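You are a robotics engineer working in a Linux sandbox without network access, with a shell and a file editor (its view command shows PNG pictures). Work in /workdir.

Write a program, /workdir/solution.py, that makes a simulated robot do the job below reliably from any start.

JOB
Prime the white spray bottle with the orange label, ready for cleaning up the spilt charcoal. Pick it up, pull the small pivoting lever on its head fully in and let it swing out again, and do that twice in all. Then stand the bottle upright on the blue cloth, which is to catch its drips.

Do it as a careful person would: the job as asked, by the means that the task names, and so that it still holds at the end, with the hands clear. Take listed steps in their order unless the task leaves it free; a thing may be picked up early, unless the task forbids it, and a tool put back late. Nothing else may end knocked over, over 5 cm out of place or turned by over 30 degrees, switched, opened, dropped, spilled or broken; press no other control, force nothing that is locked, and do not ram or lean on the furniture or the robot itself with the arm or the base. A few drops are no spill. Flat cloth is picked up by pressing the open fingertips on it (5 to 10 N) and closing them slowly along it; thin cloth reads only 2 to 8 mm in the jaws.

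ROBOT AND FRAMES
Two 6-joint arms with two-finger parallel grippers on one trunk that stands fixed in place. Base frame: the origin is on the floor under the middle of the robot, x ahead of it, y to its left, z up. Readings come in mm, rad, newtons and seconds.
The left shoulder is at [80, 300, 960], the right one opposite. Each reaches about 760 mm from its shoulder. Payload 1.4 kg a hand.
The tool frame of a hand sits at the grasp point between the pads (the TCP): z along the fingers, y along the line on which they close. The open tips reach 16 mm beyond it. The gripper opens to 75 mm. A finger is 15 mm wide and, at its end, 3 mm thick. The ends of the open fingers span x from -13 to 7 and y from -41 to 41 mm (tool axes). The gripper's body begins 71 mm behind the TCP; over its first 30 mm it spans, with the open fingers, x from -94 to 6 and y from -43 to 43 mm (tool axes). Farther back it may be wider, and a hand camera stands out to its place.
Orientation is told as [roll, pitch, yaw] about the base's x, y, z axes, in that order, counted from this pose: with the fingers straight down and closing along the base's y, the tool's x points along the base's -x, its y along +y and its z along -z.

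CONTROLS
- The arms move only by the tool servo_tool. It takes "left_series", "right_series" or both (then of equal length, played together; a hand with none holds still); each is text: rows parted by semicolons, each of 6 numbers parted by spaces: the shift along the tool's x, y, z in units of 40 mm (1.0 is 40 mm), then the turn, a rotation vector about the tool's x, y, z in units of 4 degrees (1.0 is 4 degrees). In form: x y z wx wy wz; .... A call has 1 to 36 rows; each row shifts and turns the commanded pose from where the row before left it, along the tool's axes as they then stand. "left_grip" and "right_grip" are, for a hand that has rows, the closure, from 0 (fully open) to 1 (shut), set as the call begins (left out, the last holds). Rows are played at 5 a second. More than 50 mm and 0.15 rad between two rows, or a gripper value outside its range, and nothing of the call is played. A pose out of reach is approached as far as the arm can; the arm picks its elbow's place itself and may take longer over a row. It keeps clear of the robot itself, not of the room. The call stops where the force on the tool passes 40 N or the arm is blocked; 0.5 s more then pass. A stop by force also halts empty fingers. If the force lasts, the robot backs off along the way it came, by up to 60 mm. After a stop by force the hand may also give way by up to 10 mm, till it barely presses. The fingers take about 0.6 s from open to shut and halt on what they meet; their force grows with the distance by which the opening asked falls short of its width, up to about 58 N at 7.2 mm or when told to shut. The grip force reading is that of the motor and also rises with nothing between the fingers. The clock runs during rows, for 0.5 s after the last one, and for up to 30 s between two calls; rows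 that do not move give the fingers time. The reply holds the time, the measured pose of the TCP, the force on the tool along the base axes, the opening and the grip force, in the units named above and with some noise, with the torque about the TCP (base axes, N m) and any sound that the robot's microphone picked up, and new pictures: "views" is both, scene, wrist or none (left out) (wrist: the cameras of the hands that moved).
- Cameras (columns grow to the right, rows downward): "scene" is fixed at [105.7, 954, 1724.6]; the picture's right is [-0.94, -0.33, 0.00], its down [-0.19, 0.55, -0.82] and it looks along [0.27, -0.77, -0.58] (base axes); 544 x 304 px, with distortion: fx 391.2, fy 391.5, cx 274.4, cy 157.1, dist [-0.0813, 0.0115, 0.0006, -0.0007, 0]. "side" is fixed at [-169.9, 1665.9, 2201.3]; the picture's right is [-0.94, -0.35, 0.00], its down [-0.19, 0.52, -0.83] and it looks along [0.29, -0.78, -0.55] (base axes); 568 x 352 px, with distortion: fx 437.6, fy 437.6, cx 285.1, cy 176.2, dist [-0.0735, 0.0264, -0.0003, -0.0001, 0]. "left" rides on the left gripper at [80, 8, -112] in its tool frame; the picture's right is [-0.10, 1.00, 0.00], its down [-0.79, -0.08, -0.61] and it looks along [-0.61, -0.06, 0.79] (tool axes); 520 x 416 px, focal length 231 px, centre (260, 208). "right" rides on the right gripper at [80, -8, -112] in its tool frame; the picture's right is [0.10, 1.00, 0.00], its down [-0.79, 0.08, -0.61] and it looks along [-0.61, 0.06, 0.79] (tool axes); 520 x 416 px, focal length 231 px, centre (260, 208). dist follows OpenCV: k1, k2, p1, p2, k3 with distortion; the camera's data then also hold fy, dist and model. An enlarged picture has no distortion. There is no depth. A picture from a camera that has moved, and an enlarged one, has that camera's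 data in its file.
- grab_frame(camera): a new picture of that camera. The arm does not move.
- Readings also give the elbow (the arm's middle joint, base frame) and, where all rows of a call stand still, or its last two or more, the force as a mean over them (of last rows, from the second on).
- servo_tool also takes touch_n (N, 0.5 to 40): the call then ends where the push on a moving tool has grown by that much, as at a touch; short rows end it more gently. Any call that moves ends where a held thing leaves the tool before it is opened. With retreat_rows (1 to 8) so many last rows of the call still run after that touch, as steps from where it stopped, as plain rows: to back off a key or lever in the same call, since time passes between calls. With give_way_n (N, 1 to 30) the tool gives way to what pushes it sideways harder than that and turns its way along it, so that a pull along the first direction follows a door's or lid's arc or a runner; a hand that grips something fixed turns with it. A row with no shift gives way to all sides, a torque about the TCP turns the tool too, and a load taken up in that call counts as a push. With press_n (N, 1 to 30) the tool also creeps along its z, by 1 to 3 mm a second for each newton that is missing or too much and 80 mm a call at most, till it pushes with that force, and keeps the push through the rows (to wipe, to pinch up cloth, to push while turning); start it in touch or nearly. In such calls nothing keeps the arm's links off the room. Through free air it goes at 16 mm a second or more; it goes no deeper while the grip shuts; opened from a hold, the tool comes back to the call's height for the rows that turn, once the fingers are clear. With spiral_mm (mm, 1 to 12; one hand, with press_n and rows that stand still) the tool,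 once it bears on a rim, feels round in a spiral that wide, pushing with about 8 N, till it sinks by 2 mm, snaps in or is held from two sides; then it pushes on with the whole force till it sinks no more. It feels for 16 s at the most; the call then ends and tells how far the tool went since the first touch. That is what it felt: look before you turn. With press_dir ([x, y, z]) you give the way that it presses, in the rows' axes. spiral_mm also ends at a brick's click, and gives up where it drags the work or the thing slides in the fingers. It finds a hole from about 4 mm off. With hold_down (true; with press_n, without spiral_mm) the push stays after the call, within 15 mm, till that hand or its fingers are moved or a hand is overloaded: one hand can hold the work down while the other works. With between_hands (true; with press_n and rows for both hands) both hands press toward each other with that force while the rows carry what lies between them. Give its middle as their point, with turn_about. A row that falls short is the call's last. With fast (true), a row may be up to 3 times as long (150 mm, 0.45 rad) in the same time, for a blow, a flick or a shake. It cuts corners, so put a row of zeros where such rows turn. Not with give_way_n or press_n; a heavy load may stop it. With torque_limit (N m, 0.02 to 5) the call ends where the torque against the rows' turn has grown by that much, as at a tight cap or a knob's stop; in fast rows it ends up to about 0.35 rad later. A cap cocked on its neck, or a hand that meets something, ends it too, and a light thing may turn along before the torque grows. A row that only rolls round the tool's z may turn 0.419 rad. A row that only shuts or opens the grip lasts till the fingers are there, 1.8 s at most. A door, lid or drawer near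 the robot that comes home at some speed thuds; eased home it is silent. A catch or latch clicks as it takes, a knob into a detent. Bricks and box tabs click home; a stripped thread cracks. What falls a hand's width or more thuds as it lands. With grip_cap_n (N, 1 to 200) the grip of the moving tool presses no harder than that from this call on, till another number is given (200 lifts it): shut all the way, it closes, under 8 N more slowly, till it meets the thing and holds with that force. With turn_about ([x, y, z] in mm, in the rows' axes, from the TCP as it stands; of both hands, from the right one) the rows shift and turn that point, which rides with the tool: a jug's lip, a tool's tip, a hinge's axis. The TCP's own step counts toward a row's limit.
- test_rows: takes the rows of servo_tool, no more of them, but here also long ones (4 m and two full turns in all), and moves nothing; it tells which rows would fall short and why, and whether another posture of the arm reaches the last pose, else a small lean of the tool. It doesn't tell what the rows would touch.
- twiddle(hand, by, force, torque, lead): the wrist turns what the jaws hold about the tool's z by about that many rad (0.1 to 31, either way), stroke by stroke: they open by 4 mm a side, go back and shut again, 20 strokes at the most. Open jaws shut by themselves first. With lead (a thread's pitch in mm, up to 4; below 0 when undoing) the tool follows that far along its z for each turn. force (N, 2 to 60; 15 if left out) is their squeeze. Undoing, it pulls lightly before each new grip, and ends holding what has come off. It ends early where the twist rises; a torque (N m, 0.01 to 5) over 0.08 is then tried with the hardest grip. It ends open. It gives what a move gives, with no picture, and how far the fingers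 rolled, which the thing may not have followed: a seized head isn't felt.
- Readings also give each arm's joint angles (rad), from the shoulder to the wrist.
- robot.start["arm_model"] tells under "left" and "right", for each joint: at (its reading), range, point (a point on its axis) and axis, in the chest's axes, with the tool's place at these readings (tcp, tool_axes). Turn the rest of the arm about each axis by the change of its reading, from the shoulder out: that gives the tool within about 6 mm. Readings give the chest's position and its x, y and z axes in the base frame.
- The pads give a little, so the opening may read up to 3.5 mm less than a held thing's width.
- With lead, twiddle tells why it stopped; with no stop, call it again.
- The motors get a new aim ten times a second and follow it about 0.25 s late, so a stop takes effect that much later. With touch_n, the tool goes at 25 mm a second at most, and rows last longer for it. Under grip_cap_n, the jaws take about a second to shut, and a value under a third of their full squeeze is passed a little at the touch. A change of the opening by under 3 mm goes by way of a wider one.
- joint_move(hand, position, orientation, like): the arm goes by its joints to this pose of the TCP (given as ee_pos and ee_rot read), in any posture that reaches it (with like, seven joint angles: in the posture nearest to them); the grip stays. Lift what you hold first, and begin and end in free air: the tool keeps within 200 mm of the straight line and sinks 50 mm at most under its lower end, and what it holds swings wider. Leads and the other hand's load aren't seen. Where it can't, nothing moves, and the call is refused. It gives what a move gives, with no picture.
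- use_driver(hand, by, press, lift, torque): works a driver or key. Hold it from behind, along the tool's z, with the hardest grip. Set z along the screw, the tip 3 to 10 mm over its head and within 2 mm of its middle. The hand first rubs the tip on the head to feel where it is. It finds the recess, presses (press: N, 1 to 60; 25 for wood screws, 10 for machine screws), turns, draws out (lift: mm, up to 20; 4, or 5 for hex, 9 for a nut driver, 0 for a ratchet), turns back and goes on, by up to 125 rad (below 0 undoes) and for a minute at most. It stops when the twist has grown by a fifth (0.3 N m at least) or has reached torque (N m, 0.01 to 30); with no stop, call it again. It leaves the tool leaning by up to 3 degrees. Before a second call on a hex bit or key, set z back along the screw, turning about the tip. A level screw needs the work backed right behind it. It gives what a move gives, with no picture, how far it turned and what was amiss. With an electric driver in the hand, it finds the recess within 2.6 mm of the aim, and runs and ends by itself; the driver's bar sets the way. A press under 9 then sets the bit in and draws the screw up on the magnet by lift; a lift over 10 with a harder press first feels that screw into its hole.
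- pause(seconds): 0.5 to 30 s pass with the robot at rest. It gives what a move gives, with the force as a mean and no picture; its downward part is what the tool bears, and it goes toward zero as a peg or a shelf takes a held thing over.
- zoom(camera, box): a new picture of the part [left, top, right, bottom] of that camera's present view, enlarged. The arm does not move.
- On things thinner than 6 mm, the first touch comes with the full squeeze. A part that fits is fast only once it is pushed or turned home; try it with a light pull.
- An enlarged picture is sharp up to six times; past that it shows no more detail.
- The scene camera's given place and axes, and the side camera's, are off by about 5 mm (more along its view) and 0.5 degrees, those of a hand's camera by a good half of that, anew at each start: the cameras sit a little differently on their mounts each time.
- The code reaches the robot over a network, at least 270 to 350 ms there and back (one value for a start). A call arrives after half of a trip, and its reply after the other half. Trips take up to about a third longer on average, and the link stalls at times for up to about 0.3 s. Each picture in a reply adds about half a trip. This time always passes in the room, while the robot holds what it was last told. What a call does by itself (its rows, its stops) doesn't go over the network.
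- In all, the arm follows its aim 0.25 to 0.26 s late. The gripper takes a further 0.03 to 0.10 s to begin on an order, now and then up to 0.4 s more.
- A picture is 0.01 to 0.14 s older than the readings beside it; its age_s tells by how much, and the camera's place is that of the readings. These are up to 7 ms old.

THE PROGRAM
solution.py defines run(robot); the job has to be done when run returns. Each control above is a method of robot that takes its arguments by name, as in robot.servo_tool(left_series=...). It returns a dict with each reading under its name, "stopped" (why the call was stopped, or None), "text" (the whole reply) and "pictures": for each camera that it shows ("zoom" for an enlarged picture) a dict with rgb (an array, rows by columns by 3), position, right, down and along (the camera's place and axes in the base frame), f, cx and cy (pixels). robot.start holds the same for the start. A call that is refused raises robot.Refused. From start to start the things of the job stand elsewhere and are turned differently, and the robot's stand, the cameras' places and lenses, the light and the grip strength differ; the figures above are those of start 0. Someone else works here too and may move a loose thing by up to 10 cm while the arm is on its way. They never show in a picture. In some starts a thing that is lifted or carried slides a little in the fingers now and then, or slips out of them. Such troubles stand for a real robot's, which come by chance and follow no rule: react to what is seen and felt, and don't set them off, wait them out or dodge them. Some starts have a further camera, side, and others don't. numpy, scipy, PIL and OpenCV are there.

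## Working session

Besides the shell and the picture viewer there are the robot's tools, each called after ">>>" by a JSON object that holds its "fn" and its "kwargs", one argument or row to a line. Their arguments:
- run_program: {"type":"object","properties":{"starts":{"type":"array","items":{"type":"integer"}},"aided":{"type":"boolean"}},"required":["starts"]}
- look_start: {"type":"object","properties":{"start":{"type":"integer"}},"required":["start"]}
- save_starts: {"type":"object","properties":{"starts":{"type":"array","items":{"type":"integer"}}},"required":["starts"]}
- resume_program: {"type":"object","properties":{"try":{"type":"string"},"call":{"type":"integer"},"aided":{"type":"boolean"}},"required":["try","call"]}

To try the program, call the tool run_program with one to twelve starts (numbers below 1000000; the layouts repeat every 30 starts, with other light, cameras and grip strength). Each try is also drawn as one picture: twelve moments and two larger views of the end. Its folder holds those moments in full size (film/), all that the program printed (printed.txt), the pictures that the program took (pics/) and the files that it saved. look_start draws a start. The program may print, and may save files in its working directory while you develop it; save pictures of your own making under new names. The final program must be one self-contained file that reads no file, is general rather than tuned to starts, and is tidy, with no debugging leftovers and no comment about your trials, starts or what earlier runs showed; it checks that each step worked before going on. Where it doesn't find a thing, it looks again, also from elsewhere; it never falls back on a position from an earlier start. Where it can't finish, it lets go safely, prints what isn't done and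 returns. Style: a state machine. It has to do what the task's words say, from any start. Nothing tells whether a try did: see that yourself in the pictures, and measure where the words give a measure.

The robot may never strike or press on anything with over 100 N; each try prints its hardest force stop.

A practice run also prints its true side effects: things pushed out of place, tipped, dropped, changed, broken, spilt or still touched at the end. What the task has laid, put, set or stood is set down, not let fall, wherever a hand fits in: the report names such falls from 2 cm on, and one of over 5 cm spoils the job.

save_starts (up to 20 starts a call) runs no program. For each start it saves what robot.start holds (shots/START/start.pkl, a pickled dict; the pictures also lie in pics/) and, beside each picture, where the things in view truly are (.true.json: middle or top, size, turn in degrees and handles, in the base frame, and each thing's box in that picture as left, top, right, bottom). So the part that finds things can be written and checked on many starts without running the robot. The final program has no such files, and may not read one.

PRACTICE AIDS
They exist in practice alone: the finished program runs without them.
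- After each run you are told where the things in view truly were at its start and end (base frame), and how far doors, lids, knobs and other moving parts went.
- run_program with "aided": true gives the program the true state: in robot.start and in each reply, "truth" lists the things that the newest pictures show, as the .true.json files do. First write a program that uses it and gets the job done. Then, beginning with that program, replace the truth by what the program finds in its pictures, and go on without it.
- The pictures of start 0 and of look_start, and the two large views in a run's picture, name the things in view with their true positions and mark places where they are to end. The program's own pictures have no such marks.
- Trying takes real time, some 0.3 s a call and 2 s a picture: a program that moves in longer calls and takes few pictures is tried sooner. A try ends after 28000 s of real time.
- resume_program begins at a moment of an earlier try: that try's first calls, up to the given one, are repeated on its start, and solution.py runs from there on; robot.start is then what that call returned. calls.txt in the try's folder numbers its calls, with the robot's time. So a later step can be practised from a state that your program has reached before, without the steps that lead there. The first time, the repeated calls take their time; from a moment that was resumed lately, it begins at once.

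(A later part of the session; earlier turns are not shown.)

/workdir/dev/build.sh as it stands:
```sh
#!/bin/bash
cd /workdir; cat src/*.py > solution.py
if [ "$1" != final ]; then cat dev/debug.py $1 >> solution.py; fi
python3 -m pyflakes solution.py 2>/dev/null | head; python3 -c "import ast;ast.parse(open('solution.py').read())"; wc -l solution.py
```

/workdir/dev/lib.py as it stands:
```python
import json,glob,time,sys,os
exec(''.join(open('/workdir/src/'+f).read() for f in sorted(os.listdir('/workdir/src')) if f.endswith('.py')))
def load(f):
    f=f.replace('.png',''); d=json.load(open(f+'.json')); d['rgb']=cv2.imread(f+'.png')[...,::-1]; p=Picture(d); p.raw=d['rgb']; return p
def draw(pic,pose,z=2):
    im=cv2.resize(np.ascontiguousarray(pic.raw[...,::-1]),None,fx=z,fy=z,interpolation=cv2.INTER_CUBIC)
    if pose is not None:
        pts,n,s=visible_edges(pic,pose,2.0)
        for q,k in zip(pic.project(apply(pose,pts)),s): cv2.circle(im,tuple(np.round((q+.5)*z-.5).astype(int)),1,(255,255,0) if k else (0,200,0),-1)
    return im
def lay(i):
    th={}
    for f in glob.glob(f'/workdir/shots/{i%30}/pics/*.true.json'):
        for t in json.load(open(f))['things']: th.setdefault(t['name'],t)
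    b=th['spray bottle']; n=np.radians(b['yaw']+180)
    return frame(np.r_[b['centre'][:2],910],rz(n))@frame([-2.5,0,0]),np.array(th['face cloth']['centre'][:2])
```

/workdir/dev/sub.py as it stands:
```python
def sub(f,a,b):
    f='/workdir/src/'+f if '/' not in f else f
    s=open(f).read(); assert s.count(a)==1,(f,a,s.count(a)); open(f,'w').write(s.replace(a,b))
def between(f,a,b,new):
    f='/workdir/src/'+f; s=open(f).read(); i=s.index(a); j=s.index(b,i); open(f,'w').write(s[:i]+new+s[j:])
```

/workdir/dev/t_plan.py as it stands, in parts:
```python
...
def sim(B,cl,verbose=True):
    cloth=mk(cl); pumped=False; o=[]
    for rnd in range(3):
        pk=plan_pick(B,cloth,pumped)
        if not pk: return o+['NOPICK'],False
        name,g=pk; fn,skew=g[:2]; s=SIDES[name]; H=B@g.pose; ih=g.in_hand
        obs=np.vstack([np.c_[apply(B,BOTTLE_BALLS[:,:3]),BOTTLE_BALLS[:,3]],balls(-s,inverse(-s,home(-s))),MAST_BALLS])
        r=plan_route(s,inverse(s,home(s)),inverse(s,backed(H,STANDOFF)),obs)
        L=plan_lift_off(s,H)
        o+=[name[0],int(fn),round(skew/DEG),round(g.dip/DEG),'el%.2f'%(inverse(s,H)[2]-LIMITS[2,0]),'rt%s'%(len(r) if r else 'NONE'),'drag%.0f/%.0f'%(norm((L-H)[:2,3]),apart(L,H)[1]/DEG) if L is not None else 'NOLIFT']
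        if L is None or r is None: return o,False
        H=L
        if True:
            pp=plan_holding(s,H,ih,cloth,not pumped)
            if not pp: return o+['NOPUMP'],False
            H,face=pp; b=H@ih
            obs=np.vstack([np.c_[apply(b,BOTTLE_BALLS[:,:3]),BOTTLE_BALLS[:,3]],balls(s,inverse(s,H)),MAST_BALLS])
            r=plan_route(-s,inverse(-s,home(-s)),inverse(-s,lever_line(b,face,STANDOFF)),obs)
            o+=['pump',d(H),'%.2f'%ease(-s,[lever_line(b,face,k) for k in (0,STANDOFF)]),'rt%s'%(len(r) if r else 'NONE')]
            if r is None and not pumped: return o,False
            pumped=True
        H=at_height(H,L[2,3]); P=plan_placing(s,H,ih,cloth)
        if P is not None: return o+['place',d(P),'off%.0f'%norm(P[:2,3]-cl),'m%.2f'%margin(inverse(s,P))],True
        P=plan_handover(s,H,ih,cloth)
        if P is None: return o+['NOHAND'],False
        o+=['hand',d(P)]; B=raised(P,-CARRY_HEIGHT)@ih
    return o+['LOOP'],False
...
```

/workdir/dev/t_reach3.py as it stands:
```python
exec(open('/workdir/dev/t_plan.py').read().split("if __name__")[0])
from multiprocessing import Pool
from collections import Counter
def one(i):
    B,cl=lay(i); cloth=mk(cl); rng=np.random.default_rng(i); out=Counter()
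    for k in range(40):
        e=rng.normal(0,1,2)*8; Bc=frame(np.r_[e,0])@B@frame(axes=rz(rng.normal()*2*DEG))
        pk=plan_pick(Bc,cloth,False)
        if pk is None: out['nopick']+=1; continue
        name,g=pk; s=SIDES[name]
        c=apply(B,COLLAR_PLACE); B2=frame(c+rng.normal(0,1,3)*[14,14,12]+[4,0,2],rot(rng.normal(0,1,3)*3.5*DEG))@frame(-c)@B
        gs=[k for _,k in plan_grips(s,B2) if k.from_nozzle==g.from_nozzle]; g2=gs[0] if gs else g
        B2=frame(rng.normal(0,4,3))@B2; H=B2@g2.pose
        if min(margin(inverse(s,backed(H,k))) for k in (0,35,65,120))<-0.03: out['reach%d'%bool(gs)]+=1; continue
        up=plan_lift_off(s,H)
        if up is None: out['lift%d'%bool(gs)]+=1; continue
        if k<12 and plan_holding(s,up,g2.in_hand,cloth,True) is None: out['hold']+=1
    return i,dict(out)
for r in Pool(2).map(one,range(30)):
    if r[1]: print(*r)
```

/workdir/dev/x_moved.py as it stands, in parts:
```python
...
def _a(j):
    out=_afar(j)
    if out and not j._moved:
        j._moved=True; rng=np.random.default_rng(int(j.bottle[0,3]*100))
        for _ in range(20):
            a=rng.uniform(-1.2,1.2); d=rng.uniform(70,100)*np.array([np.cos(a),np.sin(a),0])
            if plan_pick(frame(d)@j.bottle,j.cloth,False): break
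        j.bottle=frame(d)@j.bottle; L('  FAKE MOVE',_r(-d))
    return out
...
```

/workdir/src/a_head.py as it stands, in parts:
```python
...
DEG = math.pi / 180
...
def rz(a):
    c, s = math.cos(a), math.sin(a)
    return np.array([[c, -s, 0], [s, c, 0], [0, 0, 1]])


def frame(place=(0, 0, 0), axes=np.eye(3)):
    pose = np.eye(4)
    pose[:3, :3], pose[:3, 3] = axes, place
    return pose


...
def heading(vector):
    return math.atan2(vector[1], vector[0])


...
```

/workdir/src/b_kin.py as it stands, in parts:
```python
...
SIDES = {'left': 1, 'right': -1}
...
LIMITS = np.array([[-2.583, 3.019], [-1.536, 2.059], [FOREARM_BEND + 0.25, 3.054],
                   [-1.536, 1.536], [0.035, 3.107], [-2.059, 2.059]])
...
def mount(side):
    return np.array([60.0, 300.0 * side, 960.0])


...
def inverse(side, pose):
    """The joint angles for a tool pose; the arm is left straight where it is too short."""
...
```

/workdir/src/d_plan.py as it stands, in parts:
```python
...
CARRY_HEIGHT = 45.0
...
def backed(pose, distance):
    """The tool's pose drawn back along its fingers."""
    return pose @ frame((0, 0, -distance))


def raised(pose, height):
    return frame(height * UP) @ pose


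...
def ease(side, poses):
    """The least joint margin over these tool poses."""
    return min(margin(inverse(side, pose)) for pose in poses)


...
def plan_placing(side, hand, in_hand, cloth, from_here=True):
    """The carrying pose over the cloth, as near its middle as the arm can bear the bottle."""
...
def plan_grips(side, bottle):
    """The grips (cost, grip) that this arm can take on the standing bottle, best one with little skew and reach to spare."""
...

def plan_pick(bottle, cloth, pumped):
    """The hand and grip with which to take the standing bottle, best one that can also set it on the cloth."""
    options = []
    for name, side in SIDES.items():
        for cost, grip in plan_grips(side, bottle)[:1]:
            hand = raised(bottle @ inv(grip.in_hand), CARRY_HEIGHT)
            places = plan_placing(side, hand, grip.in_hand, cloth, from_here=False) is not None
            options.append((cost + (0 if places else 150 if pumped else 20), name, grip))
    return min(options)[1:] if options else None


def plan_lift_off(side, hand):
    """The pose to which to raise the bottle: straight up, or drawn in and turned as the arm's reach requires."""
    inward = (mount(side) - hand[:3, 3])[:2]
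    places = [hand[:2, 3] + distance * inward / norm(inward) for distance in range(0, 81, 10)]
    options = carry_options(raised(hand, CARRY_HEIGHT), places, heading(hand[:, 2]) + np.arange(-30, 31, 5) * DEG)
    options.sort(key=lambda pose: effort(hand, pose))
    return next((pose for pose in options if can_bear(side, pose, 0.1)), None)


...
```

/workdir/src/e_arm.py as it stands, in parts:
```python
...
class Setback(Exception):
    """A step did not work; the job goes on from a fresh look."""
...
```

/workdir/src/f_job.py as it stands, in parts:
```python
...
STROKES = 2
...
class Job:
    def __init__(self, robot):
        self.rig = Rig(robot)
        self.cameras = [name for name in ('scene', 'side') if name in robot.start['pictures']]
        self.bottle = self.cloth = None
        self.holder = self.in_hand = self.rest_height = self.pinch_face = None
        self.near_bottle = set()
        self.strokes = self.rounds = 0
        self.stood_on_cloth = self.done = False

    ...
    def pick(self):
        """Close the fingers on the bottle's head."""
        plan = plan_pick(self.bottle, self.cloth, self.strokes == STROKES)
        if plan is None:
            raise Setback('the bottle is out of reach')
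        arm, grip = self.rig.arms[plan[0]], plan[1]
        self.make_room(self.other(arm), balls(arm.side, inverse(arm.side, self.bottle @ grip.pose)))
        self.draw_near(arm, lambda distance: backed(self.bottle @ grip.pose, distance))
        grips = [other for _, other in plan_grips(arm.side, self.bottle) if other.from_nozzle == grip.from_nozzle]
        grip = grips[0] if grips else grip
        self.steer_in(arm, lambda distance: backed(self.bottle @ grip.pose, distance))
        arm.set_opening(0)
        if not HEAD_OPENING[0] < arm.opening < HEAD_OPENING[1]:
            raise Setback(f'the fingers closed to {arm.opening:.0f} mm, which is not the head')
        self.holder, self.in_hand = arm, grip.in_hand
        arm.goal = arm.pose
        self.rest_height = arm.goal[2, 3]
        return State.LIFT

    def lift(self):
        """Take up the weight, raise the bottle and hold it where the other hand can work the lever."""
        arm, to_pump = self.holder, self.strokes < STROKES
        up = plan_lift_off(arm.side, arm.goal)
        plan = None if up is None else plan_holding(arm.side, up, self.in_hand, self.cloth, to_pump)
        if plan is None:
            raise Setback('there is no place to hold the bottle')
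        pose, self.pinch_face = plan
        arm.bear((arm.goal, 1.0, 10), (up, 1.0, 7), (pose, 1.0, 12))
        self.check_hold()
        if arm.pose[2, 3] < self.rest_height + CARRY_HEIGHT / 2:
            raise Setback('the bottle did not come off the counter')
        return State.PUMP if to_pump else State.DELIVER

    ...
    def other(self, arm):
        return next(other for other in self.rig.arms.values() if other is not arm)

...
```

```bash
cd /workdir && cat src/c_vis.py
```

```text
# ---------------------------------------------------------------- pictures

class Picture:
    """A camera's picture with its geometry, and maps (0 to 1) of what looks orange, white and blue."""

    def __init__(self, data):
        self.eye = np.array(data['position'], float)
        u, _, v = np.linalg.svd(np.array([data['right'], data['down'], data['along']], float))
        self.axes = u @ v
        self.focal = np.array([data['f'], data.get('fy', data['f'])], float)
        self.centre = np.array([data['cx'], data['cy']], float) - 0.5
        self.distortion = np.array(data.get('dist', [0, 0]), float)[:2]
        colour = cv2.GaussianBlur(np.asarray(data['rgb'], np.float32)[..., :3], (0, 0), 0.7)
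        self.tone = 20 * np.sqrt(colour + 5)
        self.size = np.array(colour.shape[1::-1])
        r, g, b = np.moveaxis(colour, 2, 0)
        warmth = (r - b) / (r + b + 8)
        deep = ramp(warmth, 0.36, 0.56) * ramp((r - g) / (r + g + 8), 0.14, 0.24)
        glaring = ramp(warmth, 0.14, 0.24) * ramp((r - 2 * g + b) / (r + 8), 0.07, 0.14)
        self.orange = np.maximum(deep, glaring) * ramp(r, 12, 26) * ramp((g - b) / (g + 8), 0, 0.15)
        self.white = ramp(np.abs(warmth), 0.22, 0.10) * ramp(g, 70, 150)
        self.blue = ramp(warmth, -0.08, -0.22) * ramp(b, 25, 45)

    def depth(self, points):
        return (points - self.eye) @ self.axes[2]

    def stretch(self, xy):
        r2 = np.minimum((xy ** 2).sum(-1, keepdims=True), 1.0)
        return 1 + self.distortion[0] * r2 + self.distortion[1] * r2 * r2

    def project(self, points):
        local = (points - self.eye) @ self.axes.T
        xy = local[..., :2] / np.maximum(local[..., 2:], 1.0)
        return self.centre + self.focal * xy * self.stretch(xy)

    def ray(self, pixels):
        xy = seen = (np.asarray(pixels, float) - self.centre) / self.focal
        for _ in range(4):
            xy = seen / self.stretch(xy)
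        return np.concatenate([xy, np.ones_like(xy[..., :1])], -1) @ self.axes

    def at_height(self, pixels, z):
        ray = self.ray(pixels)
        return self.eye + ray * (z - self.eye[2]) / np.where(np.abs(ray[..., 2:]) < 1e-3, 1e-3, ray[..., 2:])

    def inside(self, pixels, border=0):
        return np.all((pixels >= border) & (pixels <= self.size - 1 - border), -1)


def ramp(values, zero, one):
    return np.clip((values - zero) / (one - zero), 0, 1)


def sample(image, pixels):
    pixels = pixels.astype(np.float32)
    return cv2.remap(image, pixels[..., 0], pixels[..., 1], cv2.INTER_LINEAR, borderMode=cv2.BORDER_REPLICATE)


# The outline that an open finger shows its hand's camera (tool axes), and the points to test on each stretch of it.
FINGER_OUTLINE = np.array([[4.8, 63.0, -51.9], [4.8, 45.6, -9.9], [4.8, 40.8, 17.0],
                           [3.2, 37.5, 15.0], [-8.0, 37.5, 12.8], [-38.6, 37.5, -31.7]])
FINGER_TESTS = (12, 12, 1, 5, 14)


def camera_offset(picture, tool):
    """How far a hand's camera sits from its given place (tool axes), judged by where it shows the dark open fingers."""
    points, normals = [], []
    for side in (1, -1):
        corners = apply(tool, FINGER_OUTLINE * [1, side, 1])
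        for a, b, count in zip(corners, corners[1:], FINGER_TESTS):
            right, down = picture.project(b) - picture.project(a)
            points += [a + (k + 0.5) / count * (b - a) for k in range(count)]
            normals += [side * np.array([-down, right]) / math.hypot(right, down)] * count
    light, best = picture.tone.max(2), np.zeros(3)
    for step, width in ((1.0, 2.0), (0.25, 1.0)):
        shifts = best + step * np.array(list(product(range(-8, 9), repeat=3))) * [1, 1, 2] @ picture.axes
        pixels, out = picture.project(np.array(points) - shifts[:, None]), width * np.array(normals)
        scores = np.tanh((sample(light, pixels + out) - sample(light, pixels - out)) / 40).mean(1)
        best = shifts[scores.argmax()]
    return best @ tool[:3, :3] if scores.max() > 0.4 else np.zeros(3)


def within_work_area(place):
    return 300 < place[0] < 920 and -520 < place[1] < 420


class Cloth:
    """As much of the cloth as was seen: a convex outline on the counter."""

    def __init__(self, points):
        self.outline = cv2.convexHull(points)
        middle, sides, _ = cv2.minAreaRect(self.outline)
        self.middle, self.near_edge = np.array(middle), float(points[:, 0].min())
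        self.plausible = min(sides) > 130 and max(sides) < 400

    def depths(self, bottle):
        """How far inside the outline the rim of a standing bottle's foot lies, point by point."""
        foot = apply(bottle, ring(*SECTIONS[0])[::4])
        return [cv2.pointPolygonTest(self.outline, (float(x), float(y)), True) for x, y, _ in foot]

    def room(self, bottle):
        return min(self.depths(bottle))

    def overlap(self, bottle):
        return max(self.depths(bottle))


def find_cloth(pictures):
    """The blue patch on the counter, from all these pictures together."""
    patches = []
    for picture in pictures:
        mask = (picture.blue > 0.5).astype(np.uint8)
        for contour in cv2.findContours(mask, cv2.RETR_EXTERNAL, cv2.CHAIN_APPROX_SIMPLE)[0]:
            points = picture.at_height(contour[:, 0], COUNTER + 5)
            patch = points[:, :2].astype(np.float32)
            if (3000 < cv2.contourArea(patch) < 150000 and within_work_area(points.mean(0))
                    and picture.depth(points).min() > 0):
                patches.append(patch)
    cloth = Cloth(np.vstack(patches)) if patches else None
    return cloth if cloth and cloth.plausible else None


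# ---------------------------------------------------------------- the bottle's shape, matched to pictures

BACKGROUND, WHITE, ORANGE, LABEL = range(4)
HALF_THICKNESS = 29.2
COLLAR_PLACE = np.array([0.0, 0.0, 218.0])
LABEL_PLACE = np.array([0.0, 0.0, 55.0])
Part = namedtuple('Part', 'colour points')


def ring(z, half_width, half_thickness, squareness=2.0):
    angles = np.linspace(0, 2 * math.pi, 32, endpoint=False)
    circle = np.c_[np.cos(angles), np.sin(angles)]
    return np.c_[np.sign(circle) * np.abs(circle) ** (2 / squareness) * [half_width, half_thickness], np.full(32, z)]


def turned(colour, low, high):
    return Part(colour, np.vstack([ring(*low), ring(*high)]))


def slab(colour, half_thickness, outline):
    return Part(colour, np.array([(x, y, z) for x, z in outline for y in (-half_thickness, half_thickness)], float))


SECTIONS = [(0, 48, 25, 2.5), (6, 52.5, 27.1, 2.5), (55, 52.7, HALF_THICKNESS, 2.5), (100, 52.7, HALF_THICKNESS, 2.5),
            (115, 48.9, 27.5, 2.5), (130, 41.5, 24.5, 2.5), (150, 30.4, 20.8, 2.25), (172, 18.4, 16.5),
            (186, 13.4, 13.4), (209.4, 13.7, 13.7)]
BODY = [turned(LABEL if low[0] < 100 else WHITE, low, high) for low, high in zip(SECTIONS, SECTIONS[1:])]
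COLLAR = [turned(ORANGE, (209.4, 16.2, 16.2), (226.8, 16.2, 16.2)), turned(ORANGE, (226.8, 10.6, 10.6), (239.8, 10.6, 10.6))]
HEAD = slab(WHITE, 11.1, [(43.6, 270.1), (-23.2, 267), (-31.6, 259), (-37, 239.8), (12, 239.8), (43.6, 250.3)])
TAIL = slab(WHITE, 11.1, [(-37, 239.8), (-39.2, 232.1), (-32.9, 227), (-16, 239.8)])
NOZZLE = slab(ORANGE, 7.1, [(43.6, 252.7), (57.6, 252.7), (57.6, 267.5), (43.6, 267.5)])
LEVER = [slab(ORANGE, 5.9, [(30.9, 246.1), (39.3, 248.9), (46.5, 221.9), (39.5, 221.9)]),
         slab(ORANGE, 5.9, [(39.5, 221.9), (46.5, 221.9), (43.7, 202), (38.2, 202)])]
BOTTLE_BALLS = np.array([[x, 0, z, 38] for x in (-24, 24) for z in (20, 65, 110)]
                        + [[0, 0, 155, 32], [0, 0, 200, 24], [-18, 0, 248, 28], [34, 0, 252, 26], [40, 0, 215, 18]], float)


def far_to_near(eye):
    """The bottle's convex parts in the order in which they hide each other from this place in its frame."""
    def stacked(parts):
        return sorted(parts, key=lambda part: -abs(part.points[:, 2].mean() - eye[2]))
    column = stacked(BODY[-1:] + COLLAR)
    if abs(eye[0]) < 17:
        middle = LEVER + [TAIL] + column
    else:
        middle = [TAIL] + column + LEVER if eye[0] > 0 else LEVER + column + [TAIL]
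    top = [HEAD, NOZZLE] if eye[0] > 44 else [NOZZLE, HEAD]
    low = stacked(BODY[:-1])
    if eye[2] > 244:
        return low + middle + top
    return top + low + middle if eye[2] > 186 else top + middle + low


Outline = namedtuple('Outline', 'colour points pixels depths')


def outlines(picture, pose):
    found = []
    for part in far_to_near(apply(inv(pose), picture.eye)):
        world = apply(pose, part.points)
        depths = picture.depth(world)
        if depths.min() > 12:
            pixels = picture.project(world)
            hull = cv2.convexHull(pixels.astype(np.float32), clockwise=False, returnPoints=False)[:, 0]
            found.append(Outline(part.colour, part.points[hull], pixels[hull], depths[hull]))
    return found


def paint(lines, values, size, origin=0, scale=1.0):
    canvas = np.zeros(size[::-1], np.uint8)
    for line, value in zip(lines, values):
        corners = np.round(np.clip((line.pixels - origin) * scale, -3e4, 3e4) * 16).astype(np.int32)
        cv2.fillConvexPoly(canvas, corners, int(value), shift=4)
    return canvas


def slide(picture, pose, window):
    """Shift the bottle across the view, by up to window, to where its colours fit best: (score, pose)."""
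    lines = outlines(picture, pose)
    collar = apply(pose, COLLAR_PLACE)
    if not lines or picture.depth(collar) < 30:
        return -1.0, pose
    per_mm = picture.focal[0] / picture.depth(collar)
    scale = min(1.0, 0.5 / per_mm)
    pixels, middle = np.vstack([line.pixels for line in lines]), picture.project(collar)
    low = np.maximum(pixels.min(0), middle - 230 * per_mm) - 8 * per_mm
    high = np.minimum(pixels.max(0), middle + 230 * per_mm) + 8 * per_mm
    size, play = np.maximum(np.ceil((high - low) * scale).astype(int), 1), int(window * per_mm * scale) + 1
    template = paint(lines, [line.colour for line in lines], size, low, scale)
    orange, white = template == ORANGE, template == WHITE
    if orange.sum() < 3 or white.sum() < 3:
        return -1.0, pose

    def near(mask, distance):
        width = 2 * max(1, round(distance * per_mm * scale)) + 1
        return cv2.dilate(mask.astype(np.uint8), np.ones((width, width), np.uint8)) > 0

    def correlate(image, kernel):
        warp = np.c_[np.eye(2) / scale, low - play / scale]
        crop = cv2.warpAffine(image, warp, tuple(size + 2 * play), flags=cv2.INTER_LINEAR | cv2.WARP_INVERSE_MAP)
        return cv2.matchTemplate(crop, kernel.astype(np.float32), cv2.TM_CCORR)

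    round_orange = near(orange, 8) & ~orange & (template != LABEL)
    round_white = near(white, 6) & (template == BACKGROUND)
    scores = (correlate(picture.orange, (1.0 * orange - round_orange) / orange.sum())
              + 0.5 * correlate(picture.white, white / white.sum() - round_white / max(round_white.sum(), 1)))
    _, score, _, at = cv2.minMaxLoc(scores)
    ray = picture.ray(middle + (np.array(at) - play) / scale)
    return score, frame(picture.eye + ray * picture.depth(collar) - collar) @ pose


def visible_edges(picture, pose, spacing=3.0):
    """Points on the bottle's visible edges, their normals in the picture, and the side that is orange."""
    lines = outlines(picture, pose)
    owners = paint(lines, range(1, len(lines) + 1), picture.size)
    colours = np.array([BACKGROUND] + [line.colour for line in lines])
    found = [np.zeros((0, 6))]
    for number, line in enumerate(lines, 1):
        steps = np.roll(line.pixels, -1, 0) - line.pixels
        lengths = norm(steps, axis=1) + 1e-9
        ends = np.r_[0, np.cumsum(lengths)]
        run = np.arange(spacing / 2, min(ends[-1], 6000), spacing)
        edge = np.searchsorted(ends, run) - 1
        share = ((run - ends[edge]) / lengths[edge])[:, None]
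        pixels, normals = line.pixels[edge] + share * steps[edge], steps[edge, ::-1] * [1, -1] / lengths[edge, None]
        keep = picture.inside(pixels, 4)
        edge, share, pixels, normals = edge[keep], share[keep], pixels[keep], normals[keep]
        inner, outer = (owners[tuple(np.round(pixels + out * normals).astype(int).T[::-1])] for out in (-1.5, 2.0))
        beyond = colours[outer]
        keep = ((inner == number) & (outer < number) & (beyond != line.colour) & (beyond != LABEL)
                & ((line.colour != LABEL) | (beyond == BACKGROUND)))
        first, second = line.depths[edge, None], np.roll(line.depths, -1)[edge, None]
        share = share * first / (share * first + (1 - share) * second)
        points = line.points[edge] + share * (np.roll(line.points, -1, 0) - line.points)[edge]
        found.append(np.c_[points, normals, float(line.colour == ORANGE) - (beyond == ORANGE)][keep])
    found = np.vstack(found)
    return found[:, :3], found[:, 3:5], found[:, 5]


def nearest_edges(picture, pixels, normals, orange_side, reach):
    """Along each normal, the offset and strength of the likeliest edge within reach pixels."""
    offsets = np.arange(-reach - 2, reach + 2.01, 0.5)
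    across = pixels[:, None] + offsets[None, :, None] * normals[:, None]
    tone, orange = sample(picture.tone, across), sample(picture.orange, across)
    step, light, side = norm(tone[:, 5:-3] - tone[:, 3:-5], axis=2), tone.max(2), orange_side[:, None]
    plausible = np.where(side != 0, ramp(side * (orange[:, :-8] - orange[:, 8:]), 0, 0.67),
                         ramp(light[:, :-8], 105, 140) * ramp(light[:, 8:], 85, 125))
    peak = np.zeros_like(step, bool)
    peak[:, 1:-1] = (step[:, 1:-1] >= step[:, :-2]) & (step[:, 1:-1] > step[:, 2:])
    strength, offsets = peak * plausible * step / (step + 10), offsets[4:-4]
    best = np.clip(np.argmax(strength * np.exp(-0.5 * (offsets / reach) ** 2), 1), 1, len(offsets) - 2)
    each = np.arange(len(best))
    before, at, after = (step[each, best + k] for k in (-1, 0, 1))
    fraction = np.clip((before - after) / np.minimum(before - 2 * at + after, -1e-6), -1, 1)
    return offsets[best] + 0.25 * fraction, strength[each, best]


Sighting = namedtuple('Sighting', 'support pose')
FIRST_DOUBT = (20, 20, 20, 0.08, 0.08, 0.15)
NEXT_DOUBT = (8, 8, 8, 0.025, 0.025, 0.025)


def refine(picture, guess, doubt, reaches=(8, 8, 6, 4, 3, 2, 2)):
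    """Fit the bottle's edges to the picture's. doubt is the guess's spread: three shifts, three turns.

    The support is the share of the edges that were found, with the orange ones counting double.
    """
    pose, stiffness = guess, 1 / np.array(doubt, float) ** 2
    for reach in reaches:
        points, normals, side = visible_edges(picture, pose)
        if len(points) < 20:
            return Sighting(0.0, guess)
        pixels = picture.project(apply(pose, points))
        offsets, strength = nearest_edges(picture, pixels, normals, side, reach)
        goals = pixels + offsets[:, None] * normals
        for _ in range(3):
            collar, world = apply(pose, COLLAR_PLACE), apply(pose, points)
            pixels = picture.project(world)
            misses = ((goals - pixels) * normals).sum(1)
            slopes = np.stack([((picture.project(world + step) - pixels) * normals).sum(1) * 100
                               for step in np.eye(3) / 100], 1)
            slopes = np.c_[slopes, np.cross(world - collar, slopes)]
            weights = strength ** 2 * np.where(side != 0, 1.0, 0.5) / (1 + (misses / (0.35 * reach)) ** 2)
            drift = np.r_[apply(guess, COLLAR_PLACE) - collar, rotvec(guess[:3, :3] @ pose[:3, :3].T)]
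            change = np.linalg.solve(slopes.T @ (slopes * weights[:, None]) + np.diag(stiffness),
                                     slopes.T @ (weights * misses) + stiffness * drift)
            pose = frame(collar + change[:3], rot(change[3:])) @ frame(-collar) @ pose
    hit = (np.abs(misses) < 1.3) & (strength > 0.25)
    orange, white = (hit[kind].sum() / max(kind.sum(), 15) for kind in (side != 0, side == 0))
    return Sighting((2 * orange + white) / 3, pose)


def track(picture, guess, window, doubt, yaws=(0,)):
    """The best fit near a guess: up to window across the view, a little along it, turned by these yaws."""
    collar = apply(guess, COLLAR_PLACE)
    along = (collar - picture.eye) * min(0.1, window / norm(collar - picture.eye))
    fits = []
    for yaw in yaws:
        tries = [slide(picture, frame(collar + k * along, rz(yaw)) @ frame(-collar) @ guess, window) for k in (-1, 0, 1)]
        tries.sort(key=lambda tried: -tried[0])
        fits += [refine(picture, pose, doubt) for _, pose in tries[:2]]
    return max(fits, key=lambda seen: seen.support - 0.3 * apart(seen.pose, guess)[1])


def shows_lever_out(picture, bottle):
    """Whether the picture is orange where the lever's tip hangs at rest."""
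    tip = np.array([[(x, 0, z) for x in (39, 41, 43, 45)] for z in (204, 208, 212)], float)
    pose = track(picture, bottle, 25, NEXT_DOUBT).pose
    return sample(picture.orange, picture.project(apply(pose, tip))).max(1).mean() > 0.5


# How the bottle can rest on the counter: its axes, and the height of its foot's middle.
STANDING = [(np.eye(3), 0.0)]
LYING = [(rx(face * math.pi / 2), HALF_THICKNESS) for face in (1, -1)]


def is_upright(pose):
    return pose[2, 2] > math.cos(25 * DEG)


def search(picture, stances):
    """Look for the bottle resting on the counter wherever the picture shows orange."""
    _, _, stats, spots = cv2.connectedComponentsWithStats((picture.orange > 0.4).astype(np.uint8))
    spots = spots[1:][np.argsort(-stats[1:, cv2.CC_STAT_AREA])]
    tries = []
    for (axes, height), anchor in product(stances, (COLLAR_PLACE, LABEL_PLACE)):
        places = []
        for place in picture.at_height(spots, COUNTER + height + (axes @ anchor)[2]):
            if (within_work_area(place) and picture.depth(place) > 50 and len(places) < 5
                    and all(norm(place - other) > 40 for other in places)):
                places.append(place)
        for place, yaw in product(places, np.arange(0, 360, 20) * DEG):
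            score, pose = slide(picture, frame(place, rz(yaw) @ axes) @ frame(-anchor), 50)
            collar = apply(pose, COLLAR_PLACE)
            rested = picture.at_height(picture.project(collar), collar[2] + COUNTER + height - pose[2, 3])
            tries.append((score, frame(rested - collar) @ pose))
    tries.sort(key=lambda tried: -tried[0])
    fits = [refine(picture, pose, (30, 30, 8, 0.02, 0.02, 0.3), (4, 3, 3, 2, 2)) for _, pose in tries[:8]]
    return max(fits, key=lambda seen: seen.support, default=Sighting(0.0, None))
```

```bash
cd /workdir && python3 dev/t_plan.py && cat > /tmp/t13.py <<'E'
exec(open('/workdir/dev/t_plan.py').read().split("if __name__")[0])
for i in (13,12,21,18,24):
    B,cl=lay(i); print(i,B[:3,3].round(),heading(B[:,0])/DEG)
    for n,s in SIDES.items():
        for c,g in plan_grips(s,B)[:4]:
            H=B@g.pose; print('   ',n,round(c),g.from_nozzle,round(g.skew/DEG),round(g.dip/DEG),'el %.2f'%(inverse(s,H)[2]-LIMITS[2,0]),'ease %.2f'%ease(s,(H,backed(H,120))), np.round(inverse(s,H),2))
E
python3 /tmp/t13.py
```

```text
0 [572  78] r 0 0 6 el1.08 rt2 drag0/0 pump (555,-42,70) 0.47 rt2 place (572,78,50) off0 m0.25 0.3s
1 [522 178] r 0 0 6 el0.44 rt2 drag10/0 pump (545,-42,70) 0.47 rt2 place (510,166,50) off17 m0.18 0.2s
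2 [672 128] r 0 0 6 el1.33 rt2 drag0/0 pump (595,-112,60) 0.54 rt2 hand (575,-52,-20) l 0 0 6 el0.66 rt2 drag0/0 pump (615,128,-60) -1.30 rt2 place (672,128,-30) off0 m0.25 0.6s
3 [522  78] r 0 -25 6 el0.49 rt2 drag10/0 pump (545,-42,70) 0.47 rt2 place (522,78,70) off0 m0.40 0.3s
4 [622 178] r 0 0 6 el0.85 rt2 drag0/0 pump (565,-62,70) 0.47 rt2 hand (565,-62,-20) l 0 0 6 el0.67 rt2 drag0/0 pump (585,58,20) -1.06 rtNONE place (622,178,20) off0 m0.55 1.5s
5 [672 128] r 0 0 6 el1.36 rt2 drag0/0 pump (595,-112,60) 0.54 rt2 hand (575,-52,-20) l 0 0 6 el0.66 rt2 drag0/0 pump (615,128,-60) -1.30 rt2 place (672,128,-30) off0 m0.25 0.6s
6 [522 128] l 0 -10 6 el0.49 rt2 drag0/0 pump (525,128,-60) 0.50 rt2 place (522,128,-60) off0 m0.58 0.3s
7 [572 128] r 0 0 6 el0.85 rt2 drag0/0 pump (555,-52,70) 0.47 rt2 place (560,116,40) off17 m0.15 0.2s
8 [572 178] r 1 0 6 el1.49 rt2 drag0/0 pump (515,18,80) 0.34 rt2 place (536,142,50) off51 m0.13 0.2s
9 [522 128] r 0 0 6 el0.60 rt2 drag0/0 pump (545,-32,70) 0.47 rt2 place (522,128,60) off0 m0.29 0.3s
10 [572 128] r 1 0 6 el1.18 rt2 drag0/0 pump (555,-52,70) 0.45 rt2 place (560,116,40) off17 m0.15 0.2s
11 [572  78] r 1 0 6 el1.21 rt2 drag0/0 pump (555,-42,70) 0.46 rt2 place (572,78,50) off0 m0.25 0.3s
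12 [572 178] r 0 15 6 el1.15 rt2 drag0/0 pump (555,-42,70) 0.47 rt2 place (536,142,50) off51 m0.13 0.2s
13 [572  78] l 1 0 6 el0.43 rt2 drag10/0 pump (555,38,-70) 0.46 rt2 place (572,78,-70) off0 m0.38 0.2s
14 [522 128] r 1 0 6 el0.73 rt2 drag0/0 pump (545,-52,70) 0.44 rt2 place (522,128,60) off0 m0.29 0.3s
15 [572  78] r 1 0 6 el1.21 rt2 drag0/0 pump (555,-62,70) 0.45 rt2 place (572,78,50) off0 m0.25 0.3s
16 [572 128] l 1 0 6 el0.70 rt2 drag0/0 pump (575,128,-60) 0.53 rt2 place (572,128,-60) off0 m0.57 0.3s
17 [572 128] r 1 0 6 el1.37 rt2 drag0/0 pump (535,-52,70) 0.43 rt2 place (560,116,40) off17 m0.15 0.2s
18 [522 178] l 0 0 6 el0.67 rt2 drag0/0 pump (525,158,-60) 0.50 rt2 place (522,178,-60) off0 m0.46 0.3s
19 [572 178] r 1 5 6 el0.84 rt2 drag0/0 pump (555,-42,70) 0.46 rt2 place (536,142,50) off51 m0.13 0.2s
20 [622 178] r 1 0 6 el1.44 rt2 drag0/0 pump (565,-62,70) 0.46 rt2 hand (565,-62,-20) l 1 0 6 el0.67 rt2 drag0/0 pump (585,58,20) -0.58 rt3 place (622,178,20) off0 m0.55 1.0s
21 [522 128] r 0 0 -4 el0.57 rt2 drag0/0 pump (545,28,80) 0.42 rt2 place (522,128,80) off0 m0.35 0.3s
22 [572 178] l 1 5 6 el0.47 rt2 drag10/0 pump (515,-2,-80) 0.32 rt2 place (572,178,-60) off0 m0.46 0.3s
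23 [572 128] l 0 10 6 el0.49 rt2 drag10/0 pump (515,-12,-80) 0.37 rt2 place (572,128,-70) off0 m0.37 0.3s
24 [522 178] r 0 0 6 el0.51 rt2 drag0/0 pump (545,-42,70) 0.47 rt2 place (510,166,50) off17 m0.18 0.3s
25 [572  78] r 0 0 6 el0.70 rt2 drag0/0 pump (555,-42,70) 0.47 rt2 place (572,78,50) off0 m0.25 0.3s
26 [522 128] r 0 0 6 el1.43 rt2 drag0/0 pump (505,-52,70) 0.43 rt2 place (522,128,60) off0 m0.29 0.3s
27 [572  78] r 1 -40 6 el1.28 rt2 drag0/0 pump (555,-42,70) 0.46 rt2 place (572,78,50) off0 m0.25 0.3s
28 [572 178] l 0 0 6 el0.55 rt2 drag0/0 pump (515,18,-80) 0.33 rt2 place (572,178,-60) off0 m0.46 0.3s
29 [572 128] r 0 0 6 el0.91 rt2 drag0/0 pump (555,-52,70) 0.47 rt2 place (560,116,40) off17 m0.15 0.2s
13 [ 473. -217.  910.] 131.0
    left 5 True 0 6 el 0.43 ease 0.43 [0.91 0.65 0.92 0.11 1.63 0.01]
    left 10 True -5 6 el 0.43 ease 0.43 [ 0.88  0.65  0.92  0.11  1.51 -0.01]
    left 13 True 5 6 el 0.41 ease 0.41 [0.94 0.66 0.9  0.11 1.74 0.02]
    left 18 True -10 6 el 0.41 ease 0.41 [ 0.86  0.66  0.9   0.11  1.4  -0.02]
    right 30 True 30 6 el 1.44 ease 0.34 [ 0.49 -0.18  1.93 -0.03  2.39  0.11]
    right 32 True 25 6 el 1.40 ease 0.23 [ 0.52 -0.14  1.89 -0.01  2.5   0.14]
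    right 35 True 35 6 el 1.48 ease 0.47 [ 0.46 -0.21  1.97 -0.05  2.27  0.09]
    right 36 True 20 6 el 1.36 ease 0.14 [ 0.54 -0.09  1.85  0.03  2.61  0.18]
12 [ 529. -174.  910.] -37.99999999999999
    left 30 False 0 -4 el 0.60 ease 0.60 [ 0.83  0.65  1.09 -0.24  1.74 -0.01]
    left 35 False -5 -4 el 0.61 ease 0.61 [ 0.81  0.64  1.1  -0.24  1.63 -0.  ]
    left 35 False 5 -4 el 0.57 ease 0.57 [ 0.86  0.67  1.06 -0.23  1.85 -0.02]
    left 40 False -10 -4 el 0.61 ease 0.61 [ 0.78  0.64  1.1  -0.24  1.51  0.  ]
    right 15 False 15 6 el 1.15 ease 0.33 [ 0.52  0.12  1.64 -0.02  2.49  0.14]
    right 17 False 10 6 el 1.09 ease 0.23 [0.54 0.16 1.58 0.03 2.59 0.17]
    right 20 False 20 6 el 1.20 ease 0.44 [ 0.5   0.08  1.69 -0.05  2.38  0.11]
    right 21 False 5 6 el 1.02 ease 0.14 [0.56 0.21 1.51 0.09 2.69 0.22]
21 [ 705. -133.  910.] 29.000000000000004
    right 30 False 0 -4 el 0.57 ease 0.57 [ 0.17  0.67  1.06 -0.23  1.24  0.02]
    right 35 False -5 -4 el 0.60 ease 0.60 [ 0.2   0.65  1.09 -0.24  1.35  0.02]
    right 35 False 5 -4 el 0.52 ease 0.52 [ 0.15  0.7   1.01 -0.22  1.13  0.03]
    right 40 False -10 -4 el 0.62 ease 0.62 [ 0.23  0.64  1.11 -0.25  1.47  0.01]
18 [500. -53. 910.] 5.0
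    left 0 False 0 6 el 0.67 ease 0.31 [0.91 0.48 1.16 0.12 2.56 0.16]
    left 5 False -5 6 el 0.75 ease 0.41 [0.89 0.43 1.24 0.06 2.46 0.13]
    left 10 False -10 6 el 0.82 ease 0.53 [0.87 0.39 1.31 0.02 2.35 0.1 ]
    left 14 False 5 6 el 0.57 ease 0.21 [0.92 0.54 1.06 0.2  2.66 0.2 ]
    right 0 False 0 6 el 1.20 ease 0.70 [ 0.69  0.08  1.69 -0.08  2.17  0.07]
    right 5 False -5 6 el 1.17 ease 0.56 [ 0.71  0.12  1.66 -0.06  2.28  0.09]
    right 5 False 5 6 el 1.23 ease 0.85 [ 0.66  0.06  1.72 -0.09  2.05  0.05]
    right 10 False -10 6 el 1.12 ease 0.44 [ 0.74  0.15  1.61 -0.04  2.39  0.11]
24 [648. -94. 910.] -6.999999999999985
    left 131 False -25 -4 el 0.17 ease 0.17 [ 0.6   0.9   0.66 -0.06  1.62 -0.  ]
    left 137 False -30 -4 el 0.17 ease 0.17 [ 0.58  0.9   0.66 -0.06  1.5   0.  ]
    right 0 False 0 6 el 0.51 ease 0.51 [0.48 0.6  1.   0.1  2.17 0.07]
    right 5 False 5 6 el 0.57 ease 0.57 [0.46 0.56 1.06 0.07 2.06 0.06]
    right 8 False -5 6 el 0.44 ease 0.44 [0.5  0.64 0.93 0.14 2.28 0.09]
    right 10 False 10 6 el 0.62 ease 0.62 [0.43 0.53 1.11 0.04 1.95 0.04]
```

```bash
cd /workdir && python3 - <<'E'
exec(open('dev/sub.py').read())
between('d_plan.py','def plan_pick(','def plan_lift_off(','''def outward(side, place):
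    """The level direction from this arm's shoulder to the place."""
    return rz(heading(place - mount(side)))[:, 0]


def plan_pick(bottle, cloth, pumped, misses):
    """The hand and grip with which to take the standing bottle.

    Best is a hand that would still reach if the bottle stood farther off, that can also set it on the cloth, and that
    has not missed it before.
    """
    options = []
    for name, side in SIDES.items():
        for cost, grip in plan_grips(side, bottle)[:1]:
            farther = plan_grips(side, frame(30 * outward(side, bottle[:3, 3])) @ bottle)
            if all(other.from_nozzle != grip.from_nozzle for _, other in farther):
                cost += 60
            hand = raised(bottle @ inv(grip.in_hand), CARRY_HEIGHT)
            if plan_placing(side, hand, grip.in_hand, cloth, from_here=False) is None:
                cost += 150 if pumped else 20
            options.append((cost + 50 * misses[name], name, grip))
    return min(options)[1:] if options else None


''')
sub('d_plan.py','''    inward = (mount(side) - hand[:3, 3])[:2]
    places = [hand[:2, 3] + distance * inward / norm(inward) for distance in range(0, 81, 10)]
''','''    places = [hand[:2, 3] - distance * outward(side, hand[:3, 3])[:2] for distance in range(0, 81, 10)]
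''')
sub('f_job.py','''        plan = plan_pick(self.bottle, self.cloth, self.strokes == STROKES)
        if plan is None:
            raise Setback('the bottle is out of reach')
        arm, grip = self.rig.arms[plan[0]], plan[1]
''','''        plan = plan_pick(self.bottle, self.cloth, self.strokes == STROKES, self.misses)
        if plan is None:
            raise Setback('the bottle is out of reach')
        arm, grip = self.rig.arms[plan[0]], plan[1]
        self.misses[arm.name] += 1
''')
sub('f_job.py','''        pose, self.pinch_face = plan
''','''        pose, self.pinch_face = plan
        self.misses[arm.name] = 0
''')
sub('f_job.py','''        self.near_bottle = set()
''','''        self.near_bottle = set()
        self.misses = dict.fromkeys(SIDES, 0)  # Picks in a row that did not lead to a lift.
''')
E
sed -i "s/plan_pick(B,cloth,pumped)/plan_pick(B,cloth,pumped,{'left':0,'right':0})/" dev/t_plan.py
sed -i "s/plan_pick(Bc,cloth,False)/plan_pick(Bc,cloth,False,{'left':0,'right':0})/" dev/t_reach3.py
sed -i "s/plan_pick(frame(d)@j.bottle,j.cloth,False)/plan_pick(frame(d)@j.bottle,j.cloth,False,j.misses)/" dev/x_moved.py
grep -n plan_pick dev/*.py | grep -v "left':0" ; python3 dev/t_plan.py | cut -c1-110; time python3 dev/t_reach3.py
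```

```text
dev/t_reach.py:4:    B,cl=lay(i); cloth=mk(cl); name,g=plan_pick(B,cloth,False); s=SIDES[name]; o=[];p=[]
dev/t_reach.py:8:            if plan_pick(frame(r*u)@B,cloth,False) is None: m=r
dev/t_reach2.py:4:    B,cl=lay(i); cloth=mk(cl); name,fn,skew=plan_pick(B,cloth,False); s=SIDES[name]; p=[]
dev/t_reach2.py:11:                q=inverse(s,H); j=np.argmin(np.minimum(q-LIMITS[:,0],LIMITS[:,1]-q)); re=plan_pick(B2,cloth,False)
dev/t_sag.py:6:    name,fn,skew=plan_pick(B,cloth,False); s=SIDES[name]; H=B@head_grip(fn,skew); ih=inv(head_grip(fn,0)); L=plan_lift_off(s,H)
dev/x_moved.py:13:            if plan_pick(frame(d)@j.bottle,j.cloth,False,j.misses): break
0 [572  78] r 0 0 6 el1.08 rt2 drag0/0 pump (555,-42,70) 0.47 rt2 place (572,78,50) off0 m0.25 0.3s
1 [522 178] r 0 0 6 el0.44 rt2 drag10/0 pump (545,-42,70) 0.47 rt2 place (510,166,50) off17 m0.18 0.3s
2 [672 128] r 0 0 6 el1.33 rt2 drag0/0 pump (595,-112,60) 0.54 rt2 hand (575,-52,-20) l 0 0 6 el0.66 rt2 drag0
3 [522  78] r 0 -25 6 el0.49 rt2 drag10/0 pump (545,-42,70) 0.47 rt2 place (522,78,70) off0 m0.40 0.3s
4 [622 178] r 0 0 6 el0.85 rt2 drag0/0 pump (565,-62,70) 0.47 rt2 hand (565,-62,-20) l 0 0 6 el0.67 rt2 drag0/
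5 [672 128] r 0 0 6 el1.36 rt2 drag0/0 pump (595,-112,60) 0.54 rt2 hand (575,-52,-20) l 0 0 6 el0.66 rt2 drag0
6 [522 128] l 0 -10 6 el0.49 rt2 drag0/0 pump (525,128,-60) 0.50 rt2 place (522,128,-60) off0 m0.58 0.3s
7 [572 128] r 0 0 6 el0.85 rt2 drag0/0 pump (555,-52,70) 0.47 rt2 place (560,116,40) off17 m0.15 0.3s
8 [572 178] r 1 0 6 el1.49 rt2 drag0/0 pump (515,18,80) 0.34 rt2 place (536,142,50) off51 m0.13 0.3s
9 [522 128] r 0 0 6 el0.60 rt2 drag0/0 pump (545,-32,70) 0.47 rt2 place (522,128,60) off0 m0.29 0.3s
10 [572 128] r 1 0 6 el1.18 rt2 drag0/0 pump (555,-52,70) 0.45 rt2 place (560,116,40) off17 m0.15 0.3s
11 [572  78] r 1 0 6 el1.21 rt2 drag0/0 pump (555,-42,70) 0.46 rt2 place (572,78,50) off0 m0.25 0.3s
12 [572 178] r 0 15 6 el1.15 rt2 drag0/0 pump (555,-42,70) 0.47 rt2 place (536,142,50) off51 m0.13 0.3s
13 [572  78] r 1 30 6 el1.44 rt3 drag0/0 pump (535,-42,70) 0.44 rt2 place (572,78,50) off0 m0.25 0.6s
14 [522 128] r 1 0 6 el0.73 rt2 drag0/0 pump (545,-52,70) 0.44 rt2 place (522,128,60) off0 m0.29 0.3s
15 [572  78] r 1 0 6 el1.21 rt2 drag0/0 pump (555,-62,70) 0.45 rt2 place (572,78,50) off0 m0.25 0.3s
16 [572 128] l 1 0 6 el0.70 rt2 drag0/0 pump (575,128,-60) 0.53 rt2 place (572,128,-60) off0 m0.57 0.3s
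17 [572 128] r 1 0 6 el1.37 rt2 drag0/0 pump (535,-52,70) 0.43 rt2 place (560,116,40) off17 m0.15 0.3s
18 [522 178] l 0 0 6 el0.67 rt2 drag0/0 pump (525,158,-60) 0.50 rt2 place (522,178,-60) off0 m0.46 0.4s
19 [572 178] r 1 5 6 el0.84 rt2 drag0/0 pump (555,-42,70) 0.46 rt2 place (536,142,50) off51 m0.13 0.2s
20 [622 178] r 1 0 6 el1.44 rt2 drag0/0 pump (565,-62,70) 0.46 rt2 hand (565,-62,-20) l 1 0 6 el0.67 rt2 drag0
21 [522 128] r 0 0 -4 el0.57 rt2 drag0/0 pump (545,28,80) 0.42 rt2 place (522,128,80) off0 m0.35 0.3s
22 [572 178] l 1 5 6 el0.47 rt2 drag10/0 pump (515,-2,-80) 0.32 rt2 place (572,178,-60) off0 m0.46 0.3s
23 [572 128] l 0 10 6 el0.49 rt2 drag10/0 pump (515,-12,-80) 0.37 rt2 place (572,128,-70) off0 m0.37 0.3s
24 [522 178] r 0 0 6 el0.51 rt2 drag0/0 pump (545,-42,70) 0.47 rt2 place (510,166,50) off17 m0.18 0.3s
25 [572  78] r 0 0 6 el0.70 rt2 drag0/0 pump (555,-42,70) 0.47 rt2 place (572,78,50) off0 m0.25 0.3s
26 [522 128] r 0 0 6 el1.43 rt2 drag0/0 pump (505,-52,70) 0.43 rt2 place (522,128,60) off0 m0.29 0.3s
27 [572  78] r 1 -40 6 el1.28 rt2 drag0/0 pump (555,-42,70) 0.46 rt2 place (572,78,50) off0 m0.25 0.3s
28 [572 178] l 0 0 6 el0.55 rt2 drag0/0 pump (515,18,-80) 0.33 rt2 place (572,178,-60) off0 m0.46 0.3s
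29 [572 128] r 0 0 6 el0.91 rt2 drag0/0 pump (555,-52,70) 0.47 rt2 place (560,116,40) off17 m0.15 0.3s
12 {'reach0': 1}
13 {'reach0': 1}
18 {'hold': 1}
21 {'reach0': 1}
24 {'hold': 1}
real	1m9.066s
user	2m11.146s
sys	0m0.036s
```

```bash
cd /workdir && dev/build.sh
```

```text
1264 solution.py
```

>>> {"fn": "run_program", "kwargs": {
  "starts": [201],
  "aided": true
}}

```text
start 201: the program ran to its end; ended at 84 s after 49 calls; force stops 0; side effects: none; picture: runs/032_start201/film.png
truly, at the start (base frame, mm): spray bottle middle [707.0, -132.0, 1045.0], turned -151.0 degrees; spray bottle trigger middle [739.0, -114.0, 1135.0], turned to -0.0 degrees (shut 0.0, open 20.0); face cloth middle [522.0, 128.0, 913.0], its own corners [[391.0, 249.0, 913.0], [399.0, 6.0, 914.0], [645.0, 13.0, 913.0], [637.0, 255.0, 914.0]], 100% lying open; pill box's Monday lid middle [372.0, 496.0, 784.0], turned to -0.0 degrees (shut 0.0, open 125.0); pill box's Tuesday lid middle [398.0, 495.0, 784.0], turned to -0.0 degrees (shut 0.0, open 125.0); pill box's Wednesday lid middle [424.0, 493.0, 784.0], turned to -0.0 degrees (shut 0.0, open 125.0); pill box's Thursday lid middle [450.0, 491.0, 784.0], turned to -0.0 degrees (shut 0.0, open 125.0); pill box's Friday lid middle [476.0, 489.0, 784.0], turned to -0.0 degrees (shut 0.0, open 125.0); pill box middle [450.0, 492.0, 771.0], turned -4.0 degrees; pill box's Saturday lid middle [502.0, 487.0, 784.0], turned to -0.0 degrees (shut 0.0, open 125.0); kitchen scale tare button middle [400.0, 631.0, 779.0], slid to -0.0 (shut 0.0, open 2.0); top sink unit drawer middle [576.0, 52.0, 779.0], slid to 0.0 (shut 0.0, open 475.0)
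truly, at the end (base frame, mm): spray bottle middle [521.0, 132.0, 1049.0], turned -98.0 degrees; spray bottle trigger middle [526.0, 165.0, 1140.0], turned to -0.0 degrees (shut 0.0, open 20.0); face cloth middle [522.0, 128.0, 913.0], its own corners [[391.0, 249.0, 913.0], [399.0, 6.0, 914.0], [645.0, 13.0, 913.0], [637.0, 255.0, 914.0]], 100% lying open
truly, parts that move: spray bottle trigger turns from 0 (shut) to 20 (open) degrees: -0 at the start, -0 to 20 on the way, -0 at the end; pill box's Monday lid turns from 0 (shut) to 125 (open) degrees: -0 at the start, -0 to -0 on the way, -0 at the end; pill box's Tuesday lid turns from 0 (shut) to 125 (open) degrees: -0 at the start, -0 to -0 on the way, -0 at the end; pill box's Wednesday lid turns from 0 (shut) to 125 (open) degrees: -0 at the start, -0 to -0 on the way, -0 at the end; pill box's Thursday lid turns from 0 (shut) to 125 (open) degrees: -0 at the start, -0 to -0 on the way, -0 at the end; pill box's Friday lid turns from 0 (shut) to 125 (open) degrees: -0 at the start, -0 to -0 on the way, -0 at the end; pill box's Saturday lid turns from 0 (shut) to 125 (open) degrees: -0 at the start, -0 to -0 on the way, -0 at the end; kitchen scale tare button slides from 0 (shut) to 2 (open) mm: -0 at the start, -0 to -0 on the way, -0 at the end
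Done: the bottle is primed and stands on the cloth.
```

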